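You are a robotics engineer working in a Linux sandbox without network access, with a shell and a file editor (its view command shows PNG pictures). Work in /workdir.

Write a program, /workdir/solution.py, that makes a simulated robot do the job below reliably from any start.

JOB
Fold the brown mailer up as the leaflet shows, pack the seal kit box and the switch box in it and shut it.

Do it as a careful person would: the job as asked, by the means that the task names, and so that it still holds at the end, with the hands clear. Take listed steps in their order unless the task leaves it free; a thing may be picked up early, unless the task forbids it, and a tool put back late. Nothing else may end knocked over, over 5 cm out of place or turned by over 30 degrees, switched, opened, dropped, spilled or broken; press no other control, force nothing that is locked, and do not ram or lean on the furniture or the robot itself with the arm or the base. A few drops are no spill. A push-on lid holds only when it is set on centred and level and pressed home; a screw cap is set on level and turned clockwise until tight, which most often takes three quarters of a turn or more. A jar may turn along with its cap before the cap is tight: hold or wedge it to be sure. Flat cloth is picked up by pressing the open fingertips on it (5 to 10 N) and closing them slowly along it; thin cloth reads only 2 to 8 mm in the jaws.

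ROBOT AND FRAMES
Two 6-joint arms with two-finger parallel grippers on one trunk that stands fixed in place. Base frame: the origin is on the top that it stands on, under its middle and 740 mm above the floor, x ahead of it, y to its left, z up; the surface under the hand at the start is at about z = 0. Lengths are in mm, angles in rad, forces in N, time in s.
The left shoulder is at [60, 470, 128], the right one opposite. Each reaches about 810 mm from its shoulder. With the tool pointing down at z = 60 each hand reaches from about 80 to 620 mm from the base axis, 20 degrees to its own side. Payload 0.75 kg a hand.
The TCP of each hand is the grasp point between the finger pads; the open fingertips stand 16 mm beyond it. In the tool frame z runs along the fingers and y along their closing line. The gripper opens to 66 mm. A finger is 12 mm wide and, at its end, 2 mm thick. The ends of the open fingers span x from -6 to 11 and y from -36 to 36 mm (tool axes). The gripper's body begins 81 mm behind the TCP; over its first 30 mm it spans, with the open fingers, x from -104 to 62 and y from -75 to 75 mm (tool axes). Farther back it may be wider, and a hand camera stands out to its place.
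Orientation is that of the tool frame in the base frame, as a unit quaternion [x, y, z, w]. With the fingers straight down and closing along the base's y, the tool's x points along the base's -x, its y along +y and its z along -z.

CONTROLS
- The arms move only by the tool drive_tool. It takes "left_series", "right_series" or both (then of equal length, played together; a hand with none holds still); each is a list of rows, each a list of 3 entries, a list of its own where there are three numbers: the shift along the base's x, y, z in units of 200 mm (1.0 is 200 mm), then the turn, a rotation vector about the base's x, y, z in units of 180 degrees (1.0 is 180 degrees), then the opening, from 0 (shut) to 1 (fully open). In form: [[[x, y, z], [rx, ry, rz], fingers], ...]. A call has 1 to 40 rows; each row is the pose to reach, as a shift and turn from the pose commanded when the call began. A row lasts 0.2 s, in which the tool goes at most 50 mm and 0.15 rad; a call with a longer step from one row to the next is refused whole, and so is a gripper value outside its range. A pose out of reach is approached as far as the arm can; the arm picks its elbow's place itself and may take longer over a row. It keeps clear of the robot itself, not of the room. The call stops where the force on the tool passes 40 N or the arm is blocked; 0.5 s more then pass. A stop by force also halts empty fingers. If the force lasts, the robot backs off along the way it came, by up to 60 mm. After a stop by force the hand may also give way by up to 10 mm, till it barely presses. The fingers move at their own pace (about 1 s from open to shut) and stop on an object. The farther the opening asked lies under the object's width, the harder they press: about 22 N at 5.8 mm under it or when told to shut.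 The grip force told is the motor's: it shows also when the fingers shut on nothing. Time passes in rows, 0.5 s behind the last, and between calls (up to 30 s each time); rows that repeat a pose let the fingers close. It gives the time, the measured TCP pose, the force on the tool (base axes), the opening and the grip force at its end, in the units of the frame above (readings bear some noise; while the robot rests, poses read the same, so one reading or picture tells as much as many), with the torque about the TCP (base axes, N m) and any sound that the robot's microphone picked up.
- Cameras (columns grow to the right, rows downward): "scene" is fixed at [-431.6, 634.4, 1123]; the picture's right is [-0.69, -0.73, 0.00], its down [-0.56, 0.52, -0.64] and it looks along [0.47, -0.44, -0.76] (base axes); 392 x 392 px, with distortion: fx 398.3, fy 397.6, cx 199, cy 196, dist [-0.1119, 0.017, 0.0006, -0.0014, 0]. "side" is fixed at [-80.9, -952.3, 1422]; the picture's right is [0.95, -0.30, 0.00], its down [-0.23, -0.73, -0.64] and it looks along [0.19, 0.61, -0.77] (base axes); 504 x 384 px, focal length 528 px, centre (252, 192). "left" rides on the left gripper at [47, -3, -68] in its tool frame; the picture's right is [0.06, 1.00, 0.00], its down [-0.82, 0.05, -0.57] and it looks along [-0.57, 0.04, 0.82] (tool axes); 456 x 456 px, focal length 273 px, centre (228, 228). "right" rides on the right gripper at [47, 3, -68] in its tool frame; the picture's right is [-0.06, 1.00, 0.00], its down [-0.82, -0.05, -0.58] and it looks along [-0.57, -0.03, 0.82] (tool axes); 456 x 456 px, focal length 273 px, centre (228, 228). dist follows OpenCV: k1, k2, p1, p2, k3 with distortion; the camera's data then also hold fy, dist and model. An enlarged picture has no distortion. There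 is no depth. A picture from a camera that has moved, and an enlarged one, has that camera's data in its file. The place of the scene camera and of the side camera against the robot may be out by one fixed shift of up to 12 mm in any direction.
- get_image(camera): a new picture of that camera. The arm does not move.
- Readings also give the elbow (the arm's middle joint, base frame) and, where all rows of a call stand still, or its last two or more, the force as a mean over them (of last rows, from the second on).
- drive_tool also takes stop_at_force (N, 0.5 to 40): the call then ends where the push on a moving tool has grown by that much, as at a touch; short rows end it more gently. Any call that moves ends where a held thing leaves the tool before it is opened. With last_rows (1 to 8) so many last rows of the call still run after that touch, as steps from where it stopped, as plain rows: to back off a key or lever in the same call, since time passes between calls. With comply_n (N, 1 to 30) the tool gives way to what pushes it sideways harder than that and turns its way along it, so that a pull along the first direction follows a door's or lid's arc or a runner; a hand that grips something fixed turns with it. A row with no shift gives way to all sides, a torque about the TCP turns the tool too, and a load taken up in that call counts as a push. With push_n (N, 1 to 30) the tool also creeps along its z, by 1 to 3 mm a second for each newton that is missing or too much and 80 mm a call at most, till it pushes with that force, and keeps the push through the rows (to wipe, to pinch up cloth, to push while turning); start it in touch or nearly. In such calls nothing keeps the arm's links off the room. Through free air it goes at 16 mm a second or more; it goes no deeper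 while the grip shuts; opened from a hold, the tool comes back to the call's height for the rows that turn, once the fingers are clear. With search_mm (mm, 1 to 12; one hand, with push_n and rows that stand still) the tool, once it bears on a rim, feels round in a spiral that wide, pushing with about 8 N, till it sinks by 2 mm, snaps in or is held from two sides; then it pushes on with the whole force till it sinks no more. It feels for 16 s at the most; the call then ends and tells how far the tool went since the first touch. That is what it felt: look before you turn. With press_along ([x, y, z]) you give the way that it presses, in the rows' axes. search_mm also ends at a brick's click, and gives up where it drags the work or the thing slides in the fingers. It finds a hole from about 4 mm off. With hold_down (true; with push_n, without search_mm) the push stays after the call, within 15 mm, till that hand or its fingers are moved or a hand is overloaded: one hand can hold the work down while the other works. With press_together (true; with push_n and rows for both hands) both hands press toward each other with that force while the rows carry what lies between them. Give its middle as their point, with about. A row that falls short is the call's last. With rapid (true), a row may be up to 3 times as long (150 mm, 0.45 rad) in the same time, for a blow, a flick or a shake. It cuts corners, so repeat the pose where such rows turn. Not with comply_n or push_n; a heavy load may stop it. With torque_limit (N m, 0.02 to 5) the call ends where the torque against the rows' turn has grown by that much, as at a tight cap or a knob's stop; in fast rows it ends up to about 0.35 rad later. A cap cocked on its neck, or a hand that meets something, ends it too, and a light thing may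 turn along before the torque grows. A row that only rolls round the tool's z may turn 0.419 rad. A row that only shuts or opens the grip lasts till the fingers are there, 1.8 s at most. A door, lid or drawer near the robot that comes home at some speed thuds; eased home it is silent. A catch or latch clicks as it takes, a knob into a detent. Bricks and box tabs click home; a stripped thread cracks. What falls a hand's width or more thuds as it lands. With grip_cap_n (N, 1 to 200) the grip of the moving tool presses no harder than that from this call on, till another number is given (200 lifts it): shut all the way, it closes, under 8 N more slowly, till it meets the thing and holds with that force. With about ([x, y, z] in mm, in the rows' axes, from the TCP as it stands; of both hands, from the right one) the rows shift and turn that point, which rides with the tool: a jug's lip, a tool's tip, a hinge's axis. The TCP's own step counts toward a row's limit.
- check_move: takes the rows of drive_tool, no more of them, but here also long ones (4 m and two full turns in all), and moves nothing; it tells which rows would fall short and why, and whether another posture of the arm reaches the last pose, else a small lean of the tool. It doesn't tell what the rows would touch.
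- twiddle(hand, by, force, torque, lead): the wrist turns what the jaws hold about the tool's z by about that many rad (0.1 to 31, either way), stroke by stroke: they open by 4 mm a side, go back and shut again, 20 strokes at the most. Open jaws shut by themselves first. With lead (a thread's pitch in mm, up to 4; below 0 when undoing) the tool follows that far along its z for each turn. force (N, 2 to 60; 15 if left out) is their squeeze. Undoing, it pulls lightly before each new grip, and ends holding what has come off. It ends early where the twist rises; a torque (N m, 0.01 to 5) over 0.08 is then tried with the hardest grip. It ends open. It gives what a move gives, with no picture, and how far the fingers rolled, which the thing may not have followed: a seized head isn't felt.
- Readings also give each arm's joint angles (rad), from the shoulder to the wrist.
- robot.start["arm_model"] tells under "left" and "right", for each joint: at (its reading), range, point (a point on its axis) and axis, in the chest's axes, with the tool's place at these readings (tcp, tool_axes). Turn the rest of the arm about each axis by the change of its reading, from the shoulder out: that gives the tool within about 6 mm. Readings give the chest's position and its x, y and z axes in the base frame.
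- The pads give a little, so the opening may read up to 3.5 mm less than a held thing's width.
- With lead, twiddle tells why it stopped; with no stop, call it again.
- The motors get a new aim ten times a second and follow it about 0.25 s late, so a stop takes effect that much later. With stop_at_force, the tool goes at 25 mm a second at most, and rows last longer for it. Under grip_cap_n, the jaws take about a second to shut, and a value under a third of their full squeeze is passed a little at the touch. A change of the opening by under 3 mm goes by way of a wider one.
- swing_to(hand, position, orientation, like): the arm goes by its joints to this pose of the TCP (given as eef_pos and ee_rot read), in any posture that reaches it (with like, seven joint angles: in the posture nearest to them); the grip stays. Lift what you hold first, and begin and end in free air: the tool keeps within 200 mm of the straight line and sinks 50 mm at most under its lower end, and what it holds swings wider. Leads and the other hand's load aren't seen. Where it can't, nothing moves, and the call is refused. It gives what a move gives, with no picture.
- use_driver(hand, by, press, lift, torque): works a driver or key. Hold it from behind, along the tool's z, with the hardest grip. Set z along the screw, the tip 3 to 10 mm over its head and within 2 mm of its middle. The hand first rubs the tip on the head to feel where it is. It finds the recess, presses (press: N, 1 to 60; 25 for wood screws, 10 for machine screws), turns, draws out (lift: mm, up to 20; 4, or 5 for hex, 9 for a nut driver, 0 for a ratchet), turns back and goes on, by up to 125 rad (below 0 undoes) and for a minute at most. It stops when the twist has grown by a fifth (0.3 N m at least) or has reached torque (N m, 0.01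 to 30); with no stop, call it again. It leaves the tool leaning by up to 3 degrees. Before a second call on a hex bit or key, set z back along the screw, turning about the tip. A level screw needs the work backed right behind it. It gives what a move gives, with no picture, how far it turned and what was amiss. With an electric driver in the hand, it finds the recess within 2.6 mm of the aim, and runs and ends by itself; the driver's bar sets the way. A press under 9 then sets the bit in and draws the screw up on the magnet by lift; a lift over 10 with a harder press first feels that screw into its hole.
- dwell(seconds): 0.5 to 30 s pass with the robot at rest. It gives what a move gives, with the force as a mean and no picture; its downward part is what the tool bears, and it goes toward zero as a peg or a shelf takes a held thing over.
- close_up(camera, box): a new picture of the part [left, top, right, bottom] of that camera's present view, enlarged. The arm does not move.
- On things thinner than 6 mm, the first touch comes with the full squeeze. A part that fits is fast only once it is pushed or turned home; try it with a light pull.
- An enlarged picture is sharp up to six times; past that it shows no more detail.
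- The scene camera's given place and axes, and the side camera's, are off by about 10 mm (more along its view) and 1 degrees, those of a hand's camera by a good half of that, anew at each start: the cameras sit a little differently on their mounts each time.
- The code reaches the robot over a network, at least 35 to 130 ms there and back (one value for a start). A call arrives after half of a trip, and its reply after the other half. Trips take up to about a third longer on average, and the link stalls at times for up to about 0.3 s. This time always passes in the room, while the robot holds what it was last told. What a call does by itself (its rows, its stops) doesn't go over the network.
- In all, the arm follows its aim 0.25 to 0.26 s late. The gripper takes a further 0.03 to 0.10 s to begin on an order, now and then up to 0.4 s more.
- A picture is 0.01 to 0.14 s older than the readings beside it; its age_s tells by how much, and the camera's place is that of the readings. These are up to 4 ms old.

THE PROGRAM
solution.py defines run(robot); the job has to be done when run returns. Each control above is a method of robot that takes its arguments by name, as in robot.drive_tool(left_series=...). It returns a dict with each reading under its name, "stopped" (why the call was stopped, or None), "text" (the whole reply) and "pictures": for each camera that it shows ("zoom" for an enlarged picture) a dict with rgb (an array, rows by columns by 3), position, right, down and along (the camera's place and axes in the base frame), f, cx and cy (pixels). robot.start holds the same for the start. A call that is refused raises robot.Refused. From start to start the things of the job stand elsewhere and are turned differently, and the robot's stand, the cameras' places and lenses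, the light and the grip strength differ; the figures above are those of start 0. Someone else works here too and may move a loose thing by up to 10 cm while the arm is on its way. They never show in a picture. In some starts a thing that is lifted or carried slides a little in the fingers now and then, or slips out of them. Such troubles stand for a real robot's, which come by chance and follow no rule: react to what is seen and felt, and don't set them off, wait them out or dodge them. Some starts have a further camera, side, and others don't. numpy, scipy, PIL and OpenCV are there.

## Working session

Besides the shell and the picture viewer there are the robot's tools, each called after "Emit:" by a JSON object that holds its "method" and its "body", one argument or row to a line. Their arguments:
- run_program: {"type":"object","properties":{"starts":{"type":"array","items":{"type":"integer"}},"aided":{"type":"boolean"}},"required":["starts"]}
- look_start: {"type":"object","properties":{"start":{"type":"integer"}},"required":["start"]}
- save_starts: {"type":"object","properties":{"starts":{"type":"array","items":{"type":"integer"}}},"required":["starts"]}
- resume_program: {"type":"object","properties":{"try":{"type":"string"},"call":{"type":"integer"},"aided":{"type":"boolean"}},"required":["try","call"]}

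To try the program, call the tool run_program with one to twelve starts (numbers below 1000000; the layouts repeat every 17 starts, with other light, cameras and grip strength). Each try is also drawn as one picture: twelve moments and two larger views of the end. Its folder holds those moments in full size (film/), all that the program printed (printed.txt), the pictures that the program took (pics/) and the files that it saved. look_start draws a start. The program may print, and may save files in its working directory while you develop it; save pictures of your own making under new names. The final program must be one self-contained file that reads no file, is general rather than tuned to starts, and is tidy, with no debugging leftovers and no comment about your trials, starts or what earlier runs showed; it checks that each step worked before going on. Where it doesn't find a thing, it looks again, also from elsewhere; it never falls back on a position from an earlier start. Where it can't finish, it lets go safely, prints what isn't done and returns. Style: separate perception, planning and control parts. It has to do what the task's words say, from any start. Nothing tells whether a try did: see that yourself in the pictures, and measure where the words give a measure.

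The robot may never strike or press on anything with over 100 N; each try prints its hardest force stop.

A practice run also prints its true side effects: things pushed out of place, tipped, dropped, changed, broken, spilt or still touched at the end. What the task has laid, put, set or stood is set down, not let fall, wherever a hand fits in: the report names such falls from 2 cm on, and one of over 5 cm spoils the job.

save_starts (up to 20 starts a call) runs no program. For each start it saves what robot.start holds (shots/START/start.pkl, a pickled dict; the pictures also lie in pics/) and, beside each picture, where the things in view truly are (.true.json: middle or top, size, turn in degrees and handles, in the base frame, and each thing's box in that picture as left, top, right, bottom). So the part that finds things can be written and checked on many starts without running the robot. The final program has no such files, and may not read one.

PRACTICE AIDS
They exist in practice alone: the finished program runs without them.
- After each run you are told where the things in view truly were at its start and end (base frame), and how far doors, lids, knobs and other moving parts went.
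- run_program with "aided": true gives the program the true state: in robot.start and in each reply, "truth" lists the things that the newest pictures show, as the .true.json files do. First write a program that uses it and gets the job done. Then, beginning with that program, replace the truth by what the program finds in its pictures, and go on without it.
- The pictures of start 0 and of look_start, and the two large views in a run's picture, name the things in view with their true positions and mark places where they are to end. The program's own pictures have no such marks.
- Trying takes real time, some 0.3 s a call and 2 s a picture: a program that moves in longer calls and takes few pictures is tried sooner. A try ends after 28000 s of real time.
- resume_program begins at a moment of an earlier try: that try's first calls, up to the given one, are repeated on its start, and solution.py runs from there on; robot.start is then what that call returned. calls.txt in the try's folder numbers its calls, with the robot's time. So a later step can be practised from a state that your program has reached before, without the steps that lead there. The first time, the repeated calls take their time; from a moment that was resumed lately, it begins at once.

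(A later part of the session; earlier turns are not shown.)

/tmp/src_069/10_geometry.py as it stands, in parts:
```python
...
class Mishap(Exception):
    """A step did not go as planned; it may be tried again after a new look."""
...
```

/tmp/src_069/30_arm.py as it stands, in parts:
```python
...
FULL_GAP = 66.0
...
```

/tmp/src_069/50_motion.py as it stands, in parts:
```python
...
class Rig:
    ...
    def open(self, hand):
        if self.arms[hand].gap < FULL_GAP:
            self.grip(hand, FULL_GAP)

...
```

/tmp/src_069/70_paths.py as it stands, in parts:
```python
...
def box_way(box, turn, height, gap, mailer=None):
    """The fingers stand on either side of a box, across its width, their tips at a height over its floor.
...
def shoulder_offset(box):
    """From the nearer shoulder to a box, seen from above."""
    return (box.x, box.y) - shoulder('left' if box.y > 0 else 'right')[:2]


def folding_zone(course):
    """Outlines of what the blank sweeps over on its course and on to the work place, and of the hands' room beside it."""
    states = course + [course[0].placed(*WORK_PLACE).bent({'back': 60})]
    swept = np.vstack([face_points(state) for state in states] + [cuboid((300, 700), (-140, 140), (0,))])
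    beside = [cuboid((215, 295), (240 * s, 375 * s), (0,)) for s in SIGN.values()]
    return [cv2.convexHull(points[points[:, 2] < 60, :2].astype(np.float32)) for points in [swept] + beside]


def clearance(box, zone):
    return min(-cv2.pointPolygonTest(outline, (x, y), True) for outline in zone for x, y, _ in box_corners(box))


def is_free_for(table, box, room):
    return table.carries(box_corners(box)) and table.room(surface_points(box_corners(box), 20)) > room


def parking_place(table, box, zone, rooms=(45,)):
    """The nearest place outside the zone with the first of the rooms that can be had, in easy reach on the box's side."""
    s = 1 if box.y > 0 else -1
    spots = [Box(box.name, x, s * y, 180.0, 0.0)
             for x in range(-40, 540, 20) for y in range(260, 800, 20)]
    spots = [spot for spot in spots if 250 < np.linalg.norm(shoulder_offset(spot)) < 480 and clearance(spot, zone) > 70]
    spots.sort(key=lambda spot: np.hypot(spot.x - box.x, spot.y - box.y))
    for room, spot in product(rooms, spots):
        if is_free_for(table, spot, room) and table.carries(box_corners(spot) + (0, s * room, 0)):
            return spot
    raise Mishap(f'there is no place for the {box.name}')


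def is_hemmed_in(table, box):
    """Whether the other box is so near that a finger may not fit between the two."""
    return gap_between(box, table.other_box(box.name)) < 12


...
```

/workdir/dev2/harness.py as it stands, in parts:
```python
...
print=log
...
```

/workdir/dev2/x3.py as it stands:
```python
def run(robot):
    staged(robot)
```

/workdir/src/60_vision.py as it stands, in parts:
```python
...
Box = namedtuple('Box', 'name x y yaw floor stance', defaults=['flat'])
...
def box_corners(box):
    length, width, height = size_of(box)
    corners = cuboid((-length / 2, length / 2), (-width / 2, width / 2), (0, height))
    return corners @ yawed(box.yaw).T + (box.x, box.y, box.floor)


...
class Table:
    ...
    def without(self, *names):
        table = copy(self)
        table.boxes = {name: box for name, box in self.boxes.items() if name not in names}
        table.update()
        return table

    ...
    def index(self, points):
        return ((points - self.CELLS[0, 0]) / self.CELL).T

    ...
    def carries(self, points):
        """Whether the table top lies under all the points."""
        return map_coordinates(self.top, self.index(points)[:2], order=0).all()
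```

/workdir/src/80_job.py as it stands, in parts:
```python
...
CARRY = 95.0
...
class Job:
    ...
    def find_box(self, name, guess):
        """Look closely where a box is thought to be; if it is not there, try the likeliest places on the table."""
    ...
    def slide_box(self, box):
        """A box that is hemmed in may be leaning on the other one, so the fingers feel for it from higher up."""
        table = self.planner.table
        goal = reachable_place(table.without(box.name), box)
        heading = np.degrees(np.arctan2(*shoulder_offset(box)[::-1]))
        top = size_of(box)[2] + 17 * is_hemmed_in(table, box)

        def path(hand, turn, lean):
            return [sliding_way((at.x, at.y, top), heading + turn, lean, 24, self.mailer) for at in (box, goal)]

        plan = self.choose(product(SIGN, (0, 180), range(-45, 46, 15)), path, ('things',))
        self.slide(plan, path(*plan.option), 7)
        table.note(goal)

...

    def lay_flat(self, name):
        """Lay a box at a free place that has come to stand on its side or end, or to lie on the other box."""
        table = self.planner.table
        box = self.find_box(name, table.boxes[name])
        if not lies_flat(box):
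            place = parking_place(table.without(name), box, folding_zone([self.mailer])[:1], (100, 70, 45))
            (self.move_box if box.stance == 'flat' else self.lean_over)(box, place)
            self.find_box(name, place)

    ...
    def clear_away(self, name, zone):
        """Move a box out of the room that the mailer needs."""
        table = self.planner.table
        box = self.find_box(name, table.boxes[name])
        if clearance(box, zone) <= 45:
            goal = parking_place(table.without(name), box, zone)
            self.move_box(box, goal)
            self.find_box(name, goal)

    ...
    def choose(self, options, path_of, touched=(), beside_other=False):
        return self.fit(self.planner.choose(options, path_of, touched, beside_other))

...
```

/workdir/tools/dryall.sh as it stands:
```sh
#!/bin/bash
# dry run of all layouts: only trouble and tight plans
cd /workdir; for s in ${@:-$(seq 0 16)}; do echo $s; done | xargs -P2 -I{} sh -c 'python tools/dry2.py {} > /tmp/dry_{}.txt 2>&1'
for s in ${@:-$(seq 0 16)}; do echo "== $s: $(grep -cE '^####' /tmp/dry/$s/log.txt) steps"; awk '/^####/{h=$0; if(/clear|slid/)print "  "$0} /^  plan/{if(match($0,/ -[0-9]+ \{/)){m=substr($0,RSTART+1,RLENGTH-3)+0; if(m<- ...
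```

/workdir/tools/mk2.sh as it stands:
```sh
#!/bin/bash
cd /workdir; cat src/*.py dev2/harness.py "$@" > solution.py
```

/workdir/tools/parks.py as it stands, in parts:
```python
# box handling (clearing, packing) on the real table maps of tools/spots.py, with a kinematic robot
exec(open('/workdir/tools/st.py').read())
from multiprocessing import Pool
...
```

```bash
cd /workdir; cat > /tmp/e.py <<'EOF'
import sys; sys.path.insert(0,'/workdir/tools')
from ed import *
s=open('/workdir/src/70_paths.py').read()
a=s.index('def parking_place('); b=s.index('def is_hemmed_in')
s=s[:a]+'''def parking_places(table, box, zone, rooms):
    """Free places outside the zone, in easy reach on the box's side: for each of the rooms in turn, the nearest first."""
    s = 1 if box.y > 0 else -1
    spots = [Box(box.name, x, s * y, 180.0, 0.0)
             for x in range(-40, 540, 20) for y in range(260, 800, 20)]
    spots = [(spot, clearance(spot, zone)) for spot in spots if 250 < np.linalg.norm(shoulder_offset(spot)) < 480]
    spots.sort(key=lambda entry: np.hypot(entry[0].x - box.x, entry[0].y - box.y))
    for room, (spot, clear) in product(rooms, spots):
        if clear > min(70, 38 + room) and is_free_for(table, spot, room) and table.carries(box_corners(spot) + (0, s * room, 0)):
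            yield spot


'''+s[b:]
open('/workdir/src/70_paths.py','w').write(s)
s=open('/workdir/src/80_job.py').read()
s=s.replace('''    def lay_flat(self, name):''','''    def parking_place(self, box, zone, rooms=()):
        """A free place outside the zone where a hand has room to set a box down, with one of the rooms if it can be had."""
        def path(hand, place):
            return [box_way(place, 0, height, FULL_GAP, self.mailer) for height in (6, CARRY)]

        plans = []
        for place in parking_places(self.planner.table.without(box.name), box, zone, (*rooms, 45, 30, 18)):
            plans.append(self.planner.choose([('left' if place.y > 0 else 'right', place)], path, ('things',)))
            if plans[-1].margin > 0:
                break
        if not plans:
            raise Mishap(f'there is no place for the {box.name}')
        return max(plans, key=lambda plan: plan.margin).option[1]

    def lay_flat(self, name):''')
s=s.replace("parking_place(table.without(name), box, folding_zone([self.mailer])[:1], (100, 70, 45))","self.parking_place(box, folding_zone([self.mailer])[:1], (100, 70))")
s=s.replace("goal = parking_place(table.without(name), box, zone)","goal = self.parking_place(box, zone)")
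s=s.replace('''        table = self.planner.table
        box = self.find_box(name, table.boxes[name])
        if not lies_flat''','''        box = self.find_box(name, self.planner.table.boxes[name])
        if not lies_flat''')
s=s.replace('''        table = self.planner.table
        box = self.find_box(name, table.boxes[name])
        if clearance''','''        box = self.find_box(name, self.planner.table.boxes[name])
        if clearance''')
open('/workdir/src/80_job.py','w').write(s)
EOF
python /tmp/e.py; grep -n "parking_place" src/*; cat tools/st.py | head -30; export OMP_NUM_THREADS=1; time python tools/parks.py 0
```

```text
src/70_paths.py:294:def parking_places(table, box, zone, rooms):
src/80_job.py:260:    def parking_place(self, box, zone, rooms=()):
src/80_job.py:266:        for place in parking_places(self.planner.table.without(box.name), box, zone, (*rooms, 45, 30, 18)):
src/80_job.py:278:            place = self.parking_place(box, folding_zone([self.mailer])[:1], (100, 70))
src/80_job.py:296:            goal = self.parking_place(box, zone)
# offline: J=load('049_start26',456) gives the job at that state with a kinematic fake robot; ALL[0]=n prints the n best options of each plan
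import sys,os,glob
src=''.join(open(f).read() for f in sorted(glob.glob('/workdir/src/*.py')))+open('/workdir/dev2/harness.py').read()
exec(src); os.makedirs('/tmp/st',exist_ok=True); os.chdir('/tmp/st')
import builtins; log=print=builtins.print
_d=open('/workdir/tools/dry2.py').read(); exec(_d[_d.index('class Fake'):_d.index('R_=Fake()')])
sys.path.insert(0,'/workdir/tools'); from mont import mont as _mont
ALL=[0]; _choose=Planner.choose
def _all(s,options,path_of,touched=(),beside_other=False):
    options=list(options); rows=[]
    if ALL[0]:
        for o in options:
            for f in (False,True):
                W=s.margins(o[0],path_of(*o),f,touched,s.other_arm(o[0]) if beside_other else None); rows.append((s.soft_least(W),o,f,W))
        for m,o,f,W in sorted(rows,key=lambda r:-r[0])[:ALL[0]]: print('    %.0f'%m,str(o).replace('np.float64','')[:110],'flip' if f else '',{k:int(v) for k,v in sorted(W.items(),key=lambda t:t[1]) if v<12})
    return _choose(s,options,path_of,touched,beside_other)
Planner.choose=_all
def load(run,call):
    global spy,spy_eyes
    spy=lambda:None; spy_eyes=lambda R:None
    d=pickle.load(open('/workdir/runs/%s/state_%03d.pkl'%(run,call),'rb'))
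    F=Fake.__new__(Fake); F.start=dict(d['reading'],dry=True,truth=[]); F.q={h:np.array(F.start[h+'_joint angles'])[[0,1,3,4,5,6]] for h in SIGN}; F.gap={h:66. for h in SIGN}; F.t=0; F.frames={}
    J,R=resumed(F,run,call); F.job=J; J.fake=F; J.T=d['T']
    Eyes.has_moved=lambda s,m:False; Eyes.hand_view=lambda s,h:None
    return J
def views_of(d):
    return [View(dict(rgb=cv2.imdecode(v['png'],1),f=v['f'],cx=v['c'][0],cy=v['c'][1]),v['position'],v['axes']) for v in d['views']]
def tried(f,*a):
    try: f(*a)
    except Mishap as e: print('MISHAP',e)
ok   109 L7 sw(420,-320) se(420,400) se(276,33) [looking at the mailer: no clear way for the left arm] [looking at the mailer: no clear way for the left arm] sw(276,-26)
ok   24 L7 sw(420,-320) se(420,400) se(276,33) [looking at the mailer: no clear way for the left arm] [looking at the mailer: no clear way for the left arm] sw(276,-26)
ok   41 L7 sw(420,-320) se(420,400) se(276,33) [looking at the mailer: no clear way for the left arm] [looking at the mailer: no clear way for the left arm] sw(276,-26)
ok   685430 L7 sw(420,-320) se(420,400) se(276,33) [looking at the mailer: no clear way for the left arm] [looking at the mailer: no clear way for the left arm] sw(276,-26)
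54 0
real	3m22.920s
user	6m17.382s
sys	0m12.492s
```

```bash
cd /workdir; export OMP_NUM_THREADS=1; tools/mk2.sh dev2/x3.py; time tools/dryall.sh 2 13; cat src/*.py > solution.py; python -m pyflakes solution.py 2>&1 | head; cp solution.py /tmp/solution_070.py; rm -rf /tmp/src_070; cp -r src /tmp/src_070
python - <<'EOF'
import random
r=random.SystemRandom()
out=[]
for L in (0,2,9,13,14,7,12):
    while True:
        s=r.randrange(1000,1000000)
        if s%17==L: out.append(s); break
print(out)
EOF
```

```text
== 2: 19 steps
  #### clearing the seal kit box away at call 42
  #### clearing the switch box away at call 53
  #### sliding the blank into reach at call 64
  DONE
== 13: 18 steps
  #### clearing the switch box away at call 43
  #### clearing the seal kit box away at call 55
  DONE
python3.13: No module named pyflakes
[467517, 873768, 124823, 601507, 23032, 429325, 785208]
real	1m5.527s
user	1m34.340s
sys	0m1.544s
```

Emit:
{"method": "run_program", "body": {
  "starts": [467517,873768,124823,601507,23032,429325,785208,195724,131486,817140,912889,174877]
}}

```text
start 467517: the program ran to its end; ended at 1668 s after 834 calls; force stops 0; side effects: none; picture: runs/072_start467517/film.png
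truly, at the start (base frame, mm): brown mailer middle [143.0, 189.0, 2.0], turned -117.0 degrees; seal kit box middle [547.0, -54.0, 10.0], turned -113.0 degrees; brown mailer inside top [146.0, 187.0, 3.0], turned -117.0 degrees; switch box middle [108.0, -165.0, 11.0], turned 169.0 degrees; brown mailer left back ear middle [283.0, 254.0, 2.0], turned to 0.0 degrees (shut 90.0, open 0.0); stapler arm middle [581.0, -425.0, 41.0], turned to -0.0 degrees (shut 0.0, open 9.0); brown mailer left lid wing middle [363.0, 201.0, 2.0], turned to 0.0 degrees (shut 90.0, open 0.0); brown mailer left wall top middle [221.0, 340.0, 2.0], turned to 0.0 degrees (shut 90.0, open 0.0); brown mailer left outer wall middle [204.0, 306.0, 2.0], turned to 0.0 degrees (shut 90.0, open 0.0); mailer leaflet middle [557.0, 275.0, 133.0], turned -80.0 degrees; brown mailer left inner wall middle [238.0, 372.0, 2.0], turned to 0.0 degrees (shut 90.0, open 0.0); brown mailer back wall middle [228.0, 145.0, 2.0], turned to -0.0 degrees (shut 90.0, open 0.0); stapler middle [580.0, -425.0, 16.0], turned 20.0 degrees; brown mailer lid middle [311.0, 101.0, 2.0], turned to -0.0 degrees (shut 90.0, open 0.0); brown mailer left front ear middle [116.0, 341.0, 2.0], turned to -0.0 degrees (shut 90.0, open 0.0); brown mailer tuck flap middle [391.0, 60.0, 2.0], turned to -0.0 degrees (shut 90.0, open 0.0)
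truly, at the end (base frame, mm): brown mailer middle [282.0, -5.0, 2.0], turned -94.0 degrees; seal kit box middle [286.0, 24.0, 13.0], turned -4.0 degrees; brown mailer inside top [286.0, -5.0, 3.0], turned -94.0 degrees; switch box middle [280.0, -37.0, 14.0], turned -5.0 degrees; brown mailer left wall top middle [289.0, 90.0, 69.0], turned to 91.5 degrees (shut 90.0, open 0.0); brown mailer right wall top middle [275.0, -100.0, 70.0], turned to 80.2 degrees (shut 90.0, open 0.0); brown mailer left front ear middle [252.0, 92.0, 36.0], turned to 89.5 degrees (shut 90.0, open 0.0); brown mailer left lid wing middle [289.0, 81.0, 42.0], turned to 90.6 degrees (shut 90.0, open 0.0); brown mailer right lid wing middle [276.0, -92.0, 42.0], turned to 90.4 degrees (shut 90.0, open 0.0); brown mailer left outer wall middle [289.0, 93.0, 36.0], turned to 89.6 degrees (shut 90.0, open 0.0); brown mailer right front ear middle [238.0, -97.0, 36.0], turned to 89.5 degrees (shut 90.0, open 0.0); brown mailer right outer wall middle [275.0, -103.0, 36.0], turned to 89.7 degrees (shut 90.0, open 0.0); brown mailer right inner wall middle [275.0, -96.0, 37.0], turned to 99.1 degrees (shut 90.0, open 0.0); brown mailer left inner wall middle [288.0, 86.0, 36.0], turned to 87.9 degrees (shut 90.0, open 0.0); brown mailer right back ear middle [308.0, -102.0, 34.0], turned to 89.6 degrees (shut 90.0, open 0.0); brown mailer left back ear middle [322.0, 87.0, 34.0], turned to 89.6 degrees (shut 90.0, open 0.0)
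truly, parts that move: brown mailer left back ear turns from 90 (shut) to 0 (open) degrees: 0 at the start, -11.6 to 129.6 on the way, 89.6 at the end; stapler arm turns from 0 (shut) to 9 (open) degrees: -0 at the start, -0 to -0 on the way, -0 at the end; brown mailer left lid wing turns from 90 (shut) to 0 (open) degrees: 0 at the start, 0 to 151.7 on the way, 90.6 at the end; brown mailer left wall top turns from 90 (shut) to 0 (open) degrees: 0 at the start, -0.4 to 98 on the way, 91.5 at the end; brown mailer left outer wall turns from 90 (shut) to 0 (open) degrees: 0 at the start, -2.2 to 90.3 on the way, 89.6 at the end; brown mailer left inner wall turns from 90 (shut) to 0 (open) degrees: 0 at the start, 0 to 105.2 on the way, 87.9 at the end; brown mailer back wall turns from 90 (shut) to 0 (open) degrees: -0 at the start, -0 to 141.8 on the way, 91.1 at the end; brown mailer lid turns from 90 (shut) to 0 (open) degrees: -0 at the start, -3.1 to 91.1 on the way, 91.1 at the end
raising the front wall: the card is not between the fingers
drawing back: a pose was out of reach

start 873768: the program ran to its end; ended at 1648 s after 823 calls; force stops 0; side effects: none; picture: runs/072_start873768/film.png
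truly, at the start (base frame, mm): brown mailer middle [82.0, 188.0, 2.0], turned -79.0 degrees; seal kit box middle [211.0, -99.0, 10.0], turned 115.0 degrees; brown mailer inside top [86.0, 189.0, 3.0], turned -79.0 degrees; switch box middle [132.0, -270.0, 11.0], turned -127.0 degrees; brown mailer right lid wing middle [290.0, 115.0, 2.0], turned to 0.0 degrees (shut 90.0, open 0.0); brown mailer right back ear middle [198.0, 87.0, 2.0], turned to 0.0 degrees (shut 90.0, open 0.0); brown mailer right inner wall middle [122.0, -14.0, 2.0], turned to 0.0 degrees (shut 90.0, open 0.0); brown mailer right wall top middle [115.0, 22.0, 2.0], turned to 0.0 degrees (shut 90.0, open 0.0); brown mailer right outer wall middle [108.0, 58.0, 2.0], turned to 0.0 degrees (shut 90.0, open 0.0); mailer leaflet middle [553.0, 84.0, 133.0], turned -87.0 degrees; brown mailer left lid wing middle [246.0, 336.0, 2.0], turned to 0.0 degrees (shut 90.0, open 0.0); brown mailer tuck flap middle [356.0, 243.0, 2.0], turned to -0.0 degrees (shut 90.0, open 0.0); brown mailer lid middle [267.0, 226.0, 2.0], turned to -0.0 degrees (shut 90.0, open 0.0); brown mailer back wall middle [175.0, 207.0, 2.0], turned to -0.0 degrees (shut 90.0, open 0.0); brown mailer right front ear middle [14.0, 49.0, 2.0], turned to -0.0 degrees (shut 90.0, open 0.0); brown mailer left back ear middle [150.0, 327.0, 2.0], turned to 0.0 degrees (shut 90.0, open 0.0)
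truly, at the end (base frame, mm): brown mailer middle [285.0, -3.0, 2.0], turned -90.0 degrees; seal kit box middle [290.0, 25.0, 13.0], turned -180.0 degrees; brown mailer inside top [289.0, -3.0, 3.0], turned -90.0 degrees; switch box middle [293.0, -36.0, 14.0], turned 1.0 degrees; brown mailer left wall top middle [284.0, 92.0, 70.0], turned to 87.9 degrees (shut 90.0, open 0.0); brown mailer right wall top middle [285.0, -98.0, 70.0], turned to 81.3 degrees (shut 90.0, open 0.0); brown mailer left lid wing middle [285.0, 83.0, 42.0], turned to 91.1 degrees (shut 90.0, open 0.0); brown mailer left front ear middle [247.0, 92.0, 36.0], turned to 89.5 degrees (shut 90.0, open 0.0); brown mailer right lid wing middle [286.0, -90.0, 42.0], turned to 91.1 degrees (shut 90.0, open 0.0); brown mailer right front ear middle [248.0, -98.0, 36.0], turned to 89.5 degrees (shut 90.0, open 0.0); brown mailer left outer wall middle [284.0, 95.0, 36.0], turned to 89.6 degrees (shut 90.0, open 0.0); brown mailer left inner wall middle [284.0, 88.0, 36.0], turned to 91.4 degrees (shut 90.0, open 0.0); brown mailer right outer wall middle [285.0, -102.0, 36.0], turned to 89.7 degrees (shut 90.0, open 0.0); brown mailer right inner wall middle [285.0, -94.0, 37.0], turned to 98.1 degrees (shut 90.0, open 0.0); brown mailer left back ear middle [317.0, 92.0, 34.0], turned to 89.6 degrees (shut 90.0, open 0.0); brown mailer lid middle [285.0, -3.0, 67.0], turned to 91.1 degrees (shut 90.0, open 0.0)
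truly, parts that move: brown mailer right lid wing turns from 90 (shut) to 0 (open) degrees: 0 at the start, 0 to 152.5 on the way, 91.1 at the end; brown mailer right back ear turns from 90 (shut) to 0 (open) degrees: 0 at the start, -16.1 to 129.2 on the way, 89.6 at the end; brown mailer right inner wall turns from 90 (shut) to 0 (open) degrees: 0 at the start, 0 to 110 on the way, 98.1 at the end; brown mailer right wall top turns from 90 (shut) to 0 (open) degrees: 0 at the start, -0.5 to 97.4 on the way, 81.3 at the end; brown mailer right outer wall turns from 90 (shut) to 0 (open) degrees: 0 at the start, -1.2 to 90.3 on the way, 89.7 at the end; brown mailer left lid wing turns from 90 (shut) to 0 (open) degrees: 0 at the start, -1.3 to 152.6 on the way, 91.1 at the end; brown mailer tuck flap turns from 90 (shut) to 0 (open) degrees: -0 at the start, -29.4 to 113.3 on the way, 88.4 at the end; brown mailer lid turns from 90 (shut) to 0 (open) degrees: -0 at the start, -4.2 to 91.1 on the way, 91.1 at the end
rolling the right wall: no hand has room for this

start 124823: the program ran to its end; ended at 1431 s after 725 calls; force stops 0; side effects: none; picture: runs/072_start124823/film.png
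truly, at the start (base frame, mm): brown mailer middle [132.0, 111.0, 2.0], turned -94.0 degrees; seal kit box middle [592.0, -302.0, 10.0], turned -86.0 degrees; brown mailer inside top [136.0, 111.0, 3.0], turned -94.0 degrees; switch box middle [360.0, -72.0, 11.0], turned 12.0 degrees; brown mailer lid middle [321.0, 98.0, 2.0], turned to -0.0 degrees (shut 90.0, open 0.0); brown mailer tuck flap middle [411.0, 92.0, 2.0], turned to -0.0 degrees (shut 90.0, open 0.0); brown mailer left lid wing middle [329.0, 210.0, 2.0], turned to 0.0 degrees (shut 90.0, open 0.0); brown mailer back wall middle [227.0, 104.0, 2.0], turned to -0.0 degrees (shut 90.0, open 0.0); brown mailer right lid wing middle [314.0, -14.0, 2.0], turned to 0.0 degrees (shut 90.0, open 0.0); brown mailer left back ear middle [234.0, 227.0, 2.0], turned to 0.0 degrees (shut 90.0, open 0.0); mailer leaflet middle [561.0, 190.0, 133.0], turned -89.0 degrees; brown mailer right back ear middle [218.0, -18.0, 2.0], turned to 0.0 degrees (shut 90.0, open 0.0); brown mailer left outer wall middle [141.0, 243.0, 2.0], turned to 0.0 degrees (shut 90.0, open 0.0); brown mailer right outer wall middle [123.0, -21.0, 2.0], turned to 0.0 degrees (shut 90.0, open 0.0); brown mailer right inner wall middle [118.0, -95.0, 2.0], turned to 0.0 degrees (shut 90.0, open 0.0); brown mailer left wall top middle [143.0, 280.0, 2.0], turned to 0.0 degrees (shut 90.0, open 0.0)
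truly, at the end (base frame, mm): brown mailer middle [276.0, 3.0, 2.0], turned -91.0 degrees; seal kit box middle [284.0, 35.0, 13.0], turned -1.0 degrees; brown mailer inside top [280.0, 3.0, 3.0], turned -91.0 degrees; switch box middle [278.0, -28.0, 14.0], turned 180.0 degrees; brown mailer right wall top middle [274.0, -92.0, 70.0], turned to 86.0 degrees (shut 90.0, open 0.0); brown mailer left wall top middle [277.0, 98.0, 70.0], turned to 85.5 degrees (shut 90.0, open 0.0); brown mailer right lid wing middle [275.0, -83.0, 42.0], turned to 91.3 degrees (shut 90.0, open 0.0); brown mailer right front ear middle [239.0, -91.0, 36.0], turned to 89.5 degrees (shut 90.0, open 0.0); brown mailer right outer wall middle [274.0, -95.0, 36.0], turned to 89.6 degrees (shut 90.0, open 0.0); brown mailer right inner wall middle [275.0, -88.0, 37.0], turned to 93.4 degrees (shut 90.0, open 0.0); brown mailer left lid wing middle [278.0, 90.0, 42.0], turned to 91.3 degrees (shut 90.0, open 0.0); brown mailer left front ear middle [241.0, 99.0, 36.0], turned to 89.5 degrees (shut 90.0, open 0.0); brown mailer left outer wall middle [277.0, 102.0, 36.0], turned to 89.6 degrees (shut 90.0, open 0.0); brown mailer left inner wall middle [277.0, 95.0, 37.0], turned to 93.9 degrees (shut 90.0, open 0.0); brown mailer right back ear middle [308.0, -92.0, 34.0], turned to 89.6 degrees (shut 90.0, open 0.0); brown mailer left back ear middle [310.0, 98.0, 34.0], turned to 89.6 degrees (shut 90.0, open 0.0)
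truly, parts that move: brown mailer lid turns from 90 (shut) to 0 (open) degrees: -0 at the start, -3.4 to 91.1 on the way, 91.1 at the end; brown mailer tuck flap turns from 90 (shut) to 0 (open) degrees: -0 at the start, -30.4 to 110.1 on the way, 88.5 at the end; brown mailer left lid wing turns from 90 (shut) to 0 (open) degrees: 0 at the start, 0 to 152.7 on the way, 91.3 at the end; brown mailer back wall turns from 90 (shut) to 0 (open) degrees: -0 at the start, -0 to 142.6 on the way, 91.1 at the end; brown mailer right lid wing turns from 90 (shut) to 0 (open) degrees: 0 at the start, 0 to 152.7 on the way, 91.3 at the end; brown mailer left back ear turns from 90 (shut) to 0 (open) degrees: 0 at the start, -14 to 130.8 on the way, 89.6 at the end; brown mailer right back ear turns from 90 (shut) to 0 (open) degrees: 0 at the start, -2.1 to 130.5 on the way, 89.6 at the end; brown mailer left outer wall turns from 90 (shut) to 0 (open) degrees: 0 at the start, -2.1 to 90.3 on the way, 89.6 at the end

start 601507: the program ran to its end; ended at 1515 s after 780 calls; force stops 0; side effects: none; picture: runs/072_start601507/film.png
truly, at the start (base frame, mm): brown mailer middle [150.0, 200.0, 2.0], turned -125.0 degrees; seal kit box middle [365.0, -125.0, 10.0], turned -134.0 degrees; brown mailer inside top [153.0, 198.0, 3.0], turned -125.0 degrees; switch box middle [147.0, -182.0, 11.0], turned 30.0 degrees; brown mailer right lid wing middle [240.0, -2.0, 2.0], turned to 0.0 degrees (shut 90.0, open 0.0); brown mailer lid middle [305.0, 91.0, 2.0], turned to -0.0 degrees (shut 90.0, open 0.0); brown mailer tuck flap middle [379.0, 38.0, 2.0], turned to -0.0 degrees (shut 90.0, open 0.0); brown mailer right back ear middle [156.0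, 45.0, 2.0], turned to 0.0 degrees (shut 90.0, open 0.0); brown mailer back wall middle [228.0, 145.0, 2.0], turned to -0.0 degrees (shut 90.0, open 0.0); brown mailer left lid wing middle [370.0, 182.0, 2.0], turned to 0.0 degrees (shut 90.0, open 0.0); brown mailer right outer wall middle [74.0, 92.0, 2.0], turned to 0.0 degrees (shut 90.0, open 0.0); brown mailer left back ear middle [298.0, 246.0, 2.0], turned to 0.0 degrees (shut 90.0, open 0.0); brown mailer right wall top middle [52.0, 61.0, 2.0], turned to 0.0 degrees (shut 90.0, open 0.0); brown mailer left outer wall middle [227.0, 308.0, 2.0], turned to 0.0 degrees (shut 90.0, open 0.0); brown mailer right inner wall middle [31.0, 31.0, 2.0], turned to 0.0 degrees (shut 90.0, open 0.0); brown mailer left wall top middle [248.0, 339.0, 2.0], turned to 0.0 degrees (shut 90.0, open 0.0)
truly, at the end (base frame, mm): brown mailer middle [280.0, -11.0, 2.0], turned -90.0 degrees; seal kit box middle [284.0, 18.0, 13.0], turned -1.0 degrees; brown mailer inside top [284.0, -11.0, 3.0], turned -90.0 degrees; switch box middle [282.0, -42.0, 14.0], turned -1.0 degrees; brown mailer left wall top middle [279.0, 84.0, 70.0], turned to 82.8 degrees (shut 90.0, open 0.0); brown mailer right wall top middle [280.0, -107.0, 70.0], turned to 80.9 degrees (shut 90.0, open 0.0); brown mailer left lid wing middle [280.0, 75.0, 42.0], turned to 90.6 degrees (shut 90.0, open 0.0); brown mailer right lid wing middle [281.0, -98.0, 42.0], turned to 91.6 degrees (shut 90.0, open 0.0); brown mailer left outer wall middle [279.0, 87.0, 36.0], turned to 89.6 degrees (shut 90.0, open 0.0); brown mailer left front ear middle [244.0, 83.0, 35.0], turned to 89.5 degrees (shut 90.0, open 0.0); brown mailer left inner wall middle [279.0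, 80.0, 37.0], turned to 96.6 degrees (shut 90.0, open 0.0); brown mailer right front ear middle [246.0, -107.0, 35.0], turned to 89.5 degrees (shut 90.0, open 0.0); brown mailer right outer wall middle [280.0, -110.0, 36.0], turned to 89.7 degrees (shut 90.0, open 0.0); brown mailer right inner wall middle [280.0, -103.0, 37.0], turned to 98.4 degrees (shut 90.0, open 0.0); brown mailer left back ear middle [312.0, 84.0, 34.0], turned to 89.6 degrees (shut 90.0, open 0.0); brown mailer right back ear middle [314.0, -106.0, 34.0], turned to 89.6 degrees (shut 90.0, open 0.0)
truly, parts that move: brown mailer right lid wing turns from 90 (shut) to 0 (open) degrees: 0 at the start, -0.4 to 153.2 on the way, 91.6 at the end; brown mailer lid turns from 90 (shut) to 0 (open) degrees: -0 at the start, -2.8 to 91.1 on the way, 91.1 at the end; brown mailer tuck flap turns from 90 (shut) to 0 (open) degrees: -0 at the start, -31.9 to 112.5 on the way, 88.5 at the end; brown mailer right back ear turns from 90 (shut) to 0 (open) degrees: 0 at the start, -13 to 130.4 on the way, 89.6 at the end; brown mailer back wall turns from 90 (shut) to 0 (open) degrees: -0 at the start, -0 to 142.2 on the way, 91.1 at the end; brown mailer left lid wing turns from 90 (shut) to 0 (open) degrees: 0 at the start, 0 to 151.8 on the way, 90.6 at the end; brown mailer right outer wall turns from 90 (shut) to 0 (open) degrees: 0 at the start, -3.2 to 90.4 on the way, 89.7 at the end; brown mailer left back ear turns from 90 (shut) to 0 (open) degrees: 0 at the start, -12.6 to 130.1 on the way, 89.6 at the end
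packing the seal kit box: the seal kit box is not in the fingers
drawing back: a pose is out of reach

start 23032: the program ran to its end; ended at 1598 s after 816 calls; force stops 0; side effects: none; picture: runs/072_start23032/film.png
truly, at the start (base frame, mm): brown mailer middle [252.0, -17.0, 2.0], turned 58.0 degrees; seal kit box middle [119.0, 280.0, 10.0], turned 3.0 degrees; brown mailer inside top [248.0, -15.0, 3.0], turned 58.0 degrees; switch box middle [182.0, 430.0, 11.0], turned 98.0 degrees; brown mailer right inner wall middle [362.0, 158.0, 2.0], turned to 0.0 degrees (shut 90.0, open 0.0); brown mailer right lid wing middle [151.0, 180.0, 2.0], turned to 0.0 degrees (shut 90.0, open 0.0); brown mailer left front ear middle [266.0, -171.0, 2.0], turned to -0.0 degrees (shut 90.0, open 0.0); brown mailer right back ear middle [237.0, 137.0, 2.0], turned to 0.0 degrees (shut 90.0, open 0.0); brown mailer right wall top middle [342.0, 127.0, 2.0], turned to 0.0 degrees (shut 90.0, open 0.0); brown mailer right outer wall middle [322.0, 95.0, 2.0], turned to 0.0 degrees (shut 90.0, open 0.0); brown mailer left inner wall middle [142.0, -192.0, 2.0], turned to 0.0 degrees (shut 90.0, open 0.0); brown mailer left wall top middle [161.0, -161.0, 2.0], turned to 0.0 degrees (shut 90.0, open 0.0)
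truly, at the end (base frame, mm): brown mailer middle [272.0, -9.0, 2.0], turned -90.0 degrees; seal kit box middle [279.0, -39.0, 13.0], turned 180.0 degrees; brown mailer inside top [276.0, -9.0, 3.0], turned -90.0 degrees; switch box middle [275.0, 21.0, 14.0], turned 0.0 degrees; brown mailer left wall top middle [273.0, 86.0, 70.0], turned to 81.8 degrees (shut 90.0, open 0.0); brown mailer right wall top middle [272.0, -104.0, 70.0], turned to 81.2 degrees (shut 90.0, open 0.0); brown mailer left lid wing middle [274.0, 77.0, 42.0], turned to 91.0 degrees (shut 90.0, open 0.0); brown mailer right lid wing middle [273.0, -96.0, 42.0], turned to 91.4 degrees (shut 90.0, open 0.0); brown mailer left outer wall middle [273.0, 89.0, 36.0], turned to 89.6 degrees (shut 90.0, open 0.0); brown mailer left front ear middle [238.0, 86.0, 35.0], turned to 89.5 degrees (shut 90.0, open 0.0); brown mailer left inner wall middle [273.0, 82.0, 37.0], turned to 97.5 degrees (shut 90.0, open 0.0); brown mailer right outer wall middle [272.0, -108.0, 36.0], turned to 89.7 degrees (shut 90.0, open 0.0); brown mailer right front ear middle [238.0, -104.0, 35.0], turned to 89.5 degrees (shut 90.0, open 0.0); brown mailer right inner wall middle [272.0, -101.0, 37.0], turned to 98.1 degrees (shut 90.0, open 0.0); brown mailer left back ear middle [306.0, 86.0, 34.0], turned to 89.6 degrees (shut 90.0, open 0.0); brown mailer right back ear middle [305.0, -105.0, 34.0], turned to 89.6 degrees (shut 90.0, open 0.0)
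truly, parts that move: brown mailer right inner wall turns from 90 (shut) to 0 (open) degrees: 0 at the start, -0.1 to 110.3 on the way, 98.1 at the end; brown mailer right lid wing turns from 90 (shut) to 0 (open) degrees: 0 at the start, -0.1 to 152.9 on the way, 91.4 at the end; brown mailer left front ear turns from 90 (shut) to 0 (open) degrees: -0 at the start, -14.7 to 143.1 on the way, 89.5 at the end; brown mailer right back ear turns from 90 (shut) to 0 (open) degrees: 0 at the start, -14.4 to 130.9 on the way, 89.6 at the end; brown mailer right wall top turns from 90 (shut) to 0 (open) degrees: 0 at the start, -0.5 to 99.2 on the way, 81.2 at the end; brown mailer right outer wall turns from 90 (shut) to 0 (open) degrees: 0 at the start, -0.9 to 90.3 on the way, 89.7 at the end; brown mailer left inner wall turns from 90 (shut) to 0 (open) degrees: 0 at the start, -0.2 to 109.9 on the way, 97.5 at the end; brown mailer left wall top turns from 90 (shut) to 0 (open) degrees: 0 at the start, -0.5 to 99.1 on the way, 81.8 at the end

start 429325: the program ran to its end; ended at 1535 s after 770 calls; force stops 0; side effects: none; picture: runs/072_start429325/film.png
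truly, at the start (base frame, mm): brown mailer middle [141.0, 142.0, 2.0], turned -107.0 degrees; seal kit box middle [421.0, 5.0, 13.0], turned -151.0 degrees; brown mailer inside top [145.0, 141.0, 3.0], turned -107.0 degrees; switch box middle [334.0, -280.0, 11.0], turned -82.0 degrees; brown mailer right lid wing middle [290.0, -21.0, 2.0], turned to 0.0 degrees (shut 90.0, open 0.0); brown mailer left lid wing middle [356.0, 194.0, 2.0], turned to 0.0 degrees (shut 90.0, open 0.0); brown mailer lid middle [322.0, 87.0, 2.0], turned to -0.0 degrees (shut 90.0, open 0.0); brown mailer tuck flap middle [409.0, 60.0, 2.0], turned to -0.0 degrees (shut 90.0, open 0.0); brown mailer right back ear middle [195.0, -3.0, 2.0], turned to 0.0 degrees (shut 90.0, open 0.0); brown mailer back wall middle [233.0, 114.0, 2.0], turned to -0.0 degrees (shut 90.0, open 0.0); brown mailer left back ear middle [267.0, 232.0, 2.0], turned to 0.0 degrees (shut 90.0, open 0.0); brown mailer left outer wall middle [180.0, 269.0, 2.0], turned to -0.0 degrees (shut 90.0, open 0.0); mailer leaflet middle [601.0, 129.0, 133.0], turned -91.0 degrees; brown mailer left wall top middle [191.0, 304.0, 2.0], turned to -0.0 degrees (shut 90.0, open 0.0); brown mailer right wall top middle [91.0, -20.0, 2.0], turned to -0.0 degrees (shut 90.0, open 0.0); brown mailer right outer wall middle [102.0, 15.0, 2.0], turned to 0.0 degrees (shut 90.0, open 0.0)
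truly, at the end (base frame, mm): brown mailer middle [281.0, 2.0, 2.0], turned -86.0 degrees; seal kit box middle [289.0, 33.0, 13.0], turned -177.0 degrees; brown mailer inside top [285.0, 2.0, 3.0], turned -86.0 degrees; switch box middle [287.0, -28.0, 14.0], turned -176.0 degrees; brown mailer right wall top middle [288.0, -93.0, 70.0], turned to 80.8 degrees (shut 90.0, open 0.0); brown mailer left wall top middle [275.0, 97.0, 70.0], turned to 82.6 degrees (shut 90.0, open 0.0); brown mailer right lid wing middle [288.0, -84.0, 42.0], turned to 91.9 degrees (shut 90.0, open 0.0); brown mailer right front ear middle [253.0, -96.0, 35.0], turned to 89.5 degrees (shut 90.0, open 0.0); brown mailer left lid wing middle [276.0, 88.0, 42.0], turned to 90.5 degrees (shut 90.0, open 0.0); brown mailer right outer wall middle [288.0, -97.0, 36.0], turned to 89.7 degrees (shut 90.0, open 0.0); brown mailer right inner wall middle [288.0, -90.0, 37.0], turned to 98.5 degrees (shut 90.0, open 0.0); brown mailer left outer wall middle [275.0, 100.0, 36.0], turned to 89.6 degrees (shut 90.0, open 0.0); brown mailer left inner wall middle [275.0, 93.0, 37.0], turned to 96.7 degrees (shut 90.0, open 0.0); brown mailer left front ear middle [240.0, 94.0, 35.0], turned to 89.5 degrees (shut 90.0, open 0.0); brown mailer left back ear middle [308.0, 99.0, 34.0], turned to 89.6 degrees (shut 90.0, open 0.0); brown mailer right back ear middle [321.0, -91.0, 34.0], turned to 89.6 degrees (shut 90.0, open 0.0)
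truly, parts that move: brown mailer right lid wing turns from 90 (shut) to 0 (open) degrees: 0 at the start, 0 to 153.6 on the way, 91.9 at the end; brown mailer left lid wing turns from 90 (shut) to 0 (open) degrees: 0 at the start, -0.1 to 151.6 on the way, 90.5 at the end; brown mailer lid turns from 90 (shut) to 0 (open) degrees: -0 at the start, -3.1 to 91.1 on the way, 91.1 at the end; brown mailer tuck flap turns from 90 (shut) to 0 (open) degrees: -0 at the start, -32.1 to 110.3 on the way, 88.5 at the end; brown mailer right back ear turns from 90 (shut) to 0 (open) degrees: 0 at the start, -14.2 to 130.1 on the way, 89.6 at the end; brown mailer back wall turns from 90 (shut) to 0 (open) degrees: -0 at the start, -0 to 142.8 on the way, 91.1 at the end; brown mailer left back ear turns from 90 (shut) to 0 (open) degrees: 0 at the start, -14.2 to 130.2 on the way, 89.6 at the end; brown mailer left outer wall turns from 90 (shut) to 0 (open) degrees: -0 at the start, -1.1 to 90.3 on the way, 89.6 at the end

start 785208: the program ran to its end; ended at 1564 s after 766 calls; force stops 0; side effects: none; picture: runs/072_start785208/film.png
truly, at the start (base frame, mm): brown mailer middle [117.0, 144.0, 2.0], turned -84.0 degrees; seal kit box middle [609.0, -262.0, 10.0], turned 22.0 degrees; brown mailer inside top [121.0, 145.0, 3.0], turned -84.0 degrees; switch box middle [283.0, -120.0, 11.0], turned -173.0 degrees; brown mailer tuck flap middle [395.0, 173.0, 2.0], turned to -0.0 degrees (shut 90.0, open 0.0); brown mailer lid middle [305.0, 164.0, 2.0], turned to -0.0 degrees (shut 90.0, open 0.0); brown mailer left lid wing middle [295.0, 276.0, 2.0], turned to 0.0 degrees (shut 90.0, open 0.0); mailer leaflet middle [550.0, 92.0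, 133.0], turned -105.0 degrees; brown mailer right lid wing middle [317.0, 52.0, 2.0], turned to 0.0 degrees (shut 90.0, open 0.0); brown mailer back wall middle [212.0, 154.0, 2.0], turned to -0.0 degrees (shut 90.0, open 0.0); brown mailer left back ear middle [198.0, 276.0, 2.0], turned to 0.0 degrees (shut 90.0, open 0.0); brown mailer right back ear middle [223.0, 32.0, 2.0], turned to 0.0 degrees (shut 90.0, open 0.0); brown mailer left outer wall middle [104.0, 276.0, 2.0], turned to 0.0 degrees (shut 90.0, open 0.0); brown mailer left wall top middle [100.0, 313.0, 2.0], turned to 0.0 degrees (shut 90.0, open 0.0); brown mailer right outer wall middle [130.0, 13.0, 2.0], turned to 0.0 degrees (shut 90.0, open 0.0); brown mailer left inner wall middle [96.0, 350.0, 2.0], turned to 0.0 degrees (shut 90.0, open 0.0)
truly, at the end (base frame, mm): brown mailer middle [284.0, 4.0, 2.0], turned -89.0 degrees; seal kit box middle [289.0, 33.0, 13.0], turned -180.0 degrees; brown mailer inside top [288.0, 4.0, 3.0], turned -89.0 degrees; switch box middle [286.0, -27.0, 14.0], turned 0.0 degrees; brown mailer right wall top middle [285.0, -91.0, 70.0], turned to 83.9 degrees (shut 90.0, open 0.0); brown mailer left wall top middle [283.0, 100.0, 70.0], turned to 85.8 degrees (shut 90.0, open 0.0); brown mailer right lid wing middle [286.0, -82.0, 42.0], turned to 91.2 degrees (shut 90.0, open 0.0); brown mailer right front ear middle [249.0, -91.0, 36.0], turned to 89.5 degrees (shut 90.0, open 0.0); brown mailer left lid wing middle [283.0, 91.0, 42.0], turned to 90.7 degrees (shut 90.0, open 0.0); brown mailer right outer wall middle [285.0, -94.0, 36.0], turned to 89.6 degrees (shut 90.0, open 0.0); brown mailer left front ear middle [247.0, 99.0, 36.0], turned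 to 89.5 degrees (shut 90.0, open 0.0); brown mailer right inner wall middle [285.0, -87.0, 37.0], turned to 95.4 degrees (shut 90.0, open 0.0); brown mailer left outer wall middle [283.0, 103.0, 36.0], turned to 89.6 degrees (shut 90.0, open 0.0); brown mailer left inner wall middle [283.0, 96.0, 37.0], turned to 93.5 degrees (shut 90.0, open 0.0); brown mailer right back ear middle [318.0, -90.0, 34.0], turned to 89.6 degrees (shut 90.0, open 0.0); brown mailer left back ear middle [316.0, 100.0, 34.0], turned to 89.6 degrees (shut 90.0, open 0.0)
truly, parts that move: brown mailer tuck flap turns from 90 (shut) to 0 (open) degrees: -0 at the start, -28.7 to 111.3 on the way, 88.5 at the end; brown mailer lid turns from 90 (shut) to 0 (open) degrees: -0 at the start, -2.7 to 91.1 on the way, 91.1 at the end; brown mailer left lid wing turns from 90 (shut) to 0 (open) degrees: 0 at the start, 0 to 152 on the way, 90.7 at the end; brown mailer right lid wing turns from 90 (shut) to 0 (open) degrees: 0 at the start, -0.2 to 152.5 on the way, 91.2 at the end; brown mailer back wall turns from 90 (shut) to 0 (open) degrees: -0 at the start, -0 to 142.1 on the way, 91.1 at the end; brown mailer left back ear turns from 90 (shut) to 0 (open) degrees: 0 at the start, -12.6 to 130.2 on the way, 89.6 at the end; brown mailer right back ear turns from 90 (shut) to 0 (open) degrees: 0 at the start, -12.8 to 130.6 on the way, 89.6 at the end; brown mailer left outer wall turns from 90 (shut) to 0 (open) degrees: 0 at the start, -2.3 to 90.4 on the way, 89.6 at the end

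start 195724: the program ran to its end; ended at 1487 s after 730 calls; force stops 0; side effects: none; picture: runs/072_start195724/film.png
truly, at the start (base frame, mm): brown mailer middle [125.0, 157.0, 2.0], turned -105.0 degrees; seal kit box middle [416.0, -326.0, 10.0], turned 2.0 degrees; brown mailer inside top [129.0, 156.0, 3.0], turned -105.0 degrees; switch box middle [240.0, -191.0, 11.0], turned -142.0 degrees; brown mailer lid middle [308.0, 109.0, 2.0], turned to -0.0 degrees (shut 90.0, open 0.0); brown mailer tuck flap middle [396.0, 86.0, 2.0], turned to -0.0 degrees (shut 90.0, open 0.0); brown mailer right lid wing middle [281.0, 0.0, 2.0], turned to 0.0 degrees (shut 90.0, open 0.0); brown mailer left lid wing middle [337.0, 218.0, 2.0], turned to 0.0 degrees (shut 90.0, open 0.0); brown mailer back wall middle [218.0, 132.0, 2.0], turned to -0.0 degrees (shut 90.0, open 0.0); mailer leaflet middle [551.0, 41.0, 133.0], turned -90.0 degrees; brown mailer left back ear middle [247.0, 251.0, 2.0], turned to 0.0 degrees (shut 90.0, open 0.0); brown mailer right back ear middle [185.0, 14.0, 2.0], turned to 0.0 degrees (shut 90.0, open 0.0); brown mailer left outer wall middle [158.0, 285.0, 2.0], turned to 0.0 degrees (shut 90.0, open 0.0); brown mailer right outer wall middle [92.0, 28.0, 2.0], turned to 0.0 degrees (shut 90.0, open 0.0); brown mailer right inner wall middle [73.0, -43.0, 2.0], turned to 0.0 degrees (shut 90.0, open 0.0); brown mailer right wall top middle [82.0, -8.0, 2.0], turned to 0.0 degrees (shut 90.0, open 0.0)
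truly, at the end (base frame, mm): brown mailer middle [277.0, 3.0, 2.0], turned -91.0 degrees; seal kit box middle [284.0, 38.0, 13.0], turned -3.0 degrees; brown mailer inside top [281.0, 3.0, 3.0], turned -91.0 degrees; switch box middle [282.0, -28.0, 14.0], turned -1.0 degrees; brown mailer left wall top middle [278.0, 98.0, 69.0], turned to 91.7 degrees (shut 90.0, open 0.0); brown mailer right wall top middle [276.0, -92.0, 70.0], turned to 81.0 degrees (shut 90.0, open 0.0); brown mailer left lid wing middle [279.0, 89.0, 42.0], turned to 92.3 degrees (shut 90.0, open 0.0); brown mailer left front ear middle [242.0, 99.0, 36.0], turned to 89.5 degrees (shut 90.0, open 0.0); brown mailer left outer wall middle [278.0, 102.0, 36.0], turned to 89.6 degrees (shut 90.0, open 0.0); brown mailer right lid wing middle [277.0, -83.0, 42.0], turned to 91.6 degrees (shut 90.0, open 0.0); brown mailer left inner wall middle [278.0, 94.0, 36.0], turned to 87.7 degrees (shut 90.0, open 0.0); brown mailer right front ear middle [240.0, -92.0, 36.0], turned to 89.5 degrees (shut 90.0, open 0.0); brown mailer right outer wall middle [276.0, -95.0, 36.0], turned to 89.7 degrees (shut 90.0, open 0.0); brown mailer right inner wall middle [276.0, -88.0, 37.0], turned to 98.4 degrees (shut 90.0, open 0.0); brown mailer left back ear middle [311.0, 98.0, 34.0], turned to 89.6 degrees (shut 90.0, open 0.0); brown mailer right back ear middle [309.0, -92.0, 34.0], turned to 89.6 degrees (shut 90.0, open 0.0)
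truly, parts that move: brown mailer lid turns from 90 (shut) to 0 (open) degrees: -0 at the start, -5.2 to 91.1 on the way, 91.1 at the end; brown mailer tuck flap turns from 90 (shut) to 0 (open) degrees: -0 at the start, -31.3 to 110.8 on the way, 88.5 at the end; brown mailer right lid wing turns from 90 (shut) to 0 (open) degrees: 0 at the start, 0 to 153.3 on the way, 91.6 at the end; brown mailer left lid wing turns from 90 (shut) to 0 (open) degrees: 0 at the start, 0 to 154.2 on the way, 92.3 at the end; brown mailer back wall turns from 90 (shut) to 0 (open) degrees: -0 at the start, -0 to 142.3 on the way, 91.1 at the end; brown mailer left back ear turns from 90 (shut) to 0 (open) degrees: 0 at the start, -12.6 to 131.7 on the way, 89.6 at the end; brown mailer right back ear turns from 90 (shut) to 0 (open) degrees: 0 at the start, -1.9 to 129.8 on the way, 89.6 at the end; brown mailer left outer wall turns from 90 (shut) to 0 (open) degrees: 0 at the start, -2.4 to 90.4 on the way, 89.6 at the end

start 131486: the program ran to its end; ended at 2413 s after 1158 calls; force stops 0; side effects: none; picture: runs/072_start131486/film.png
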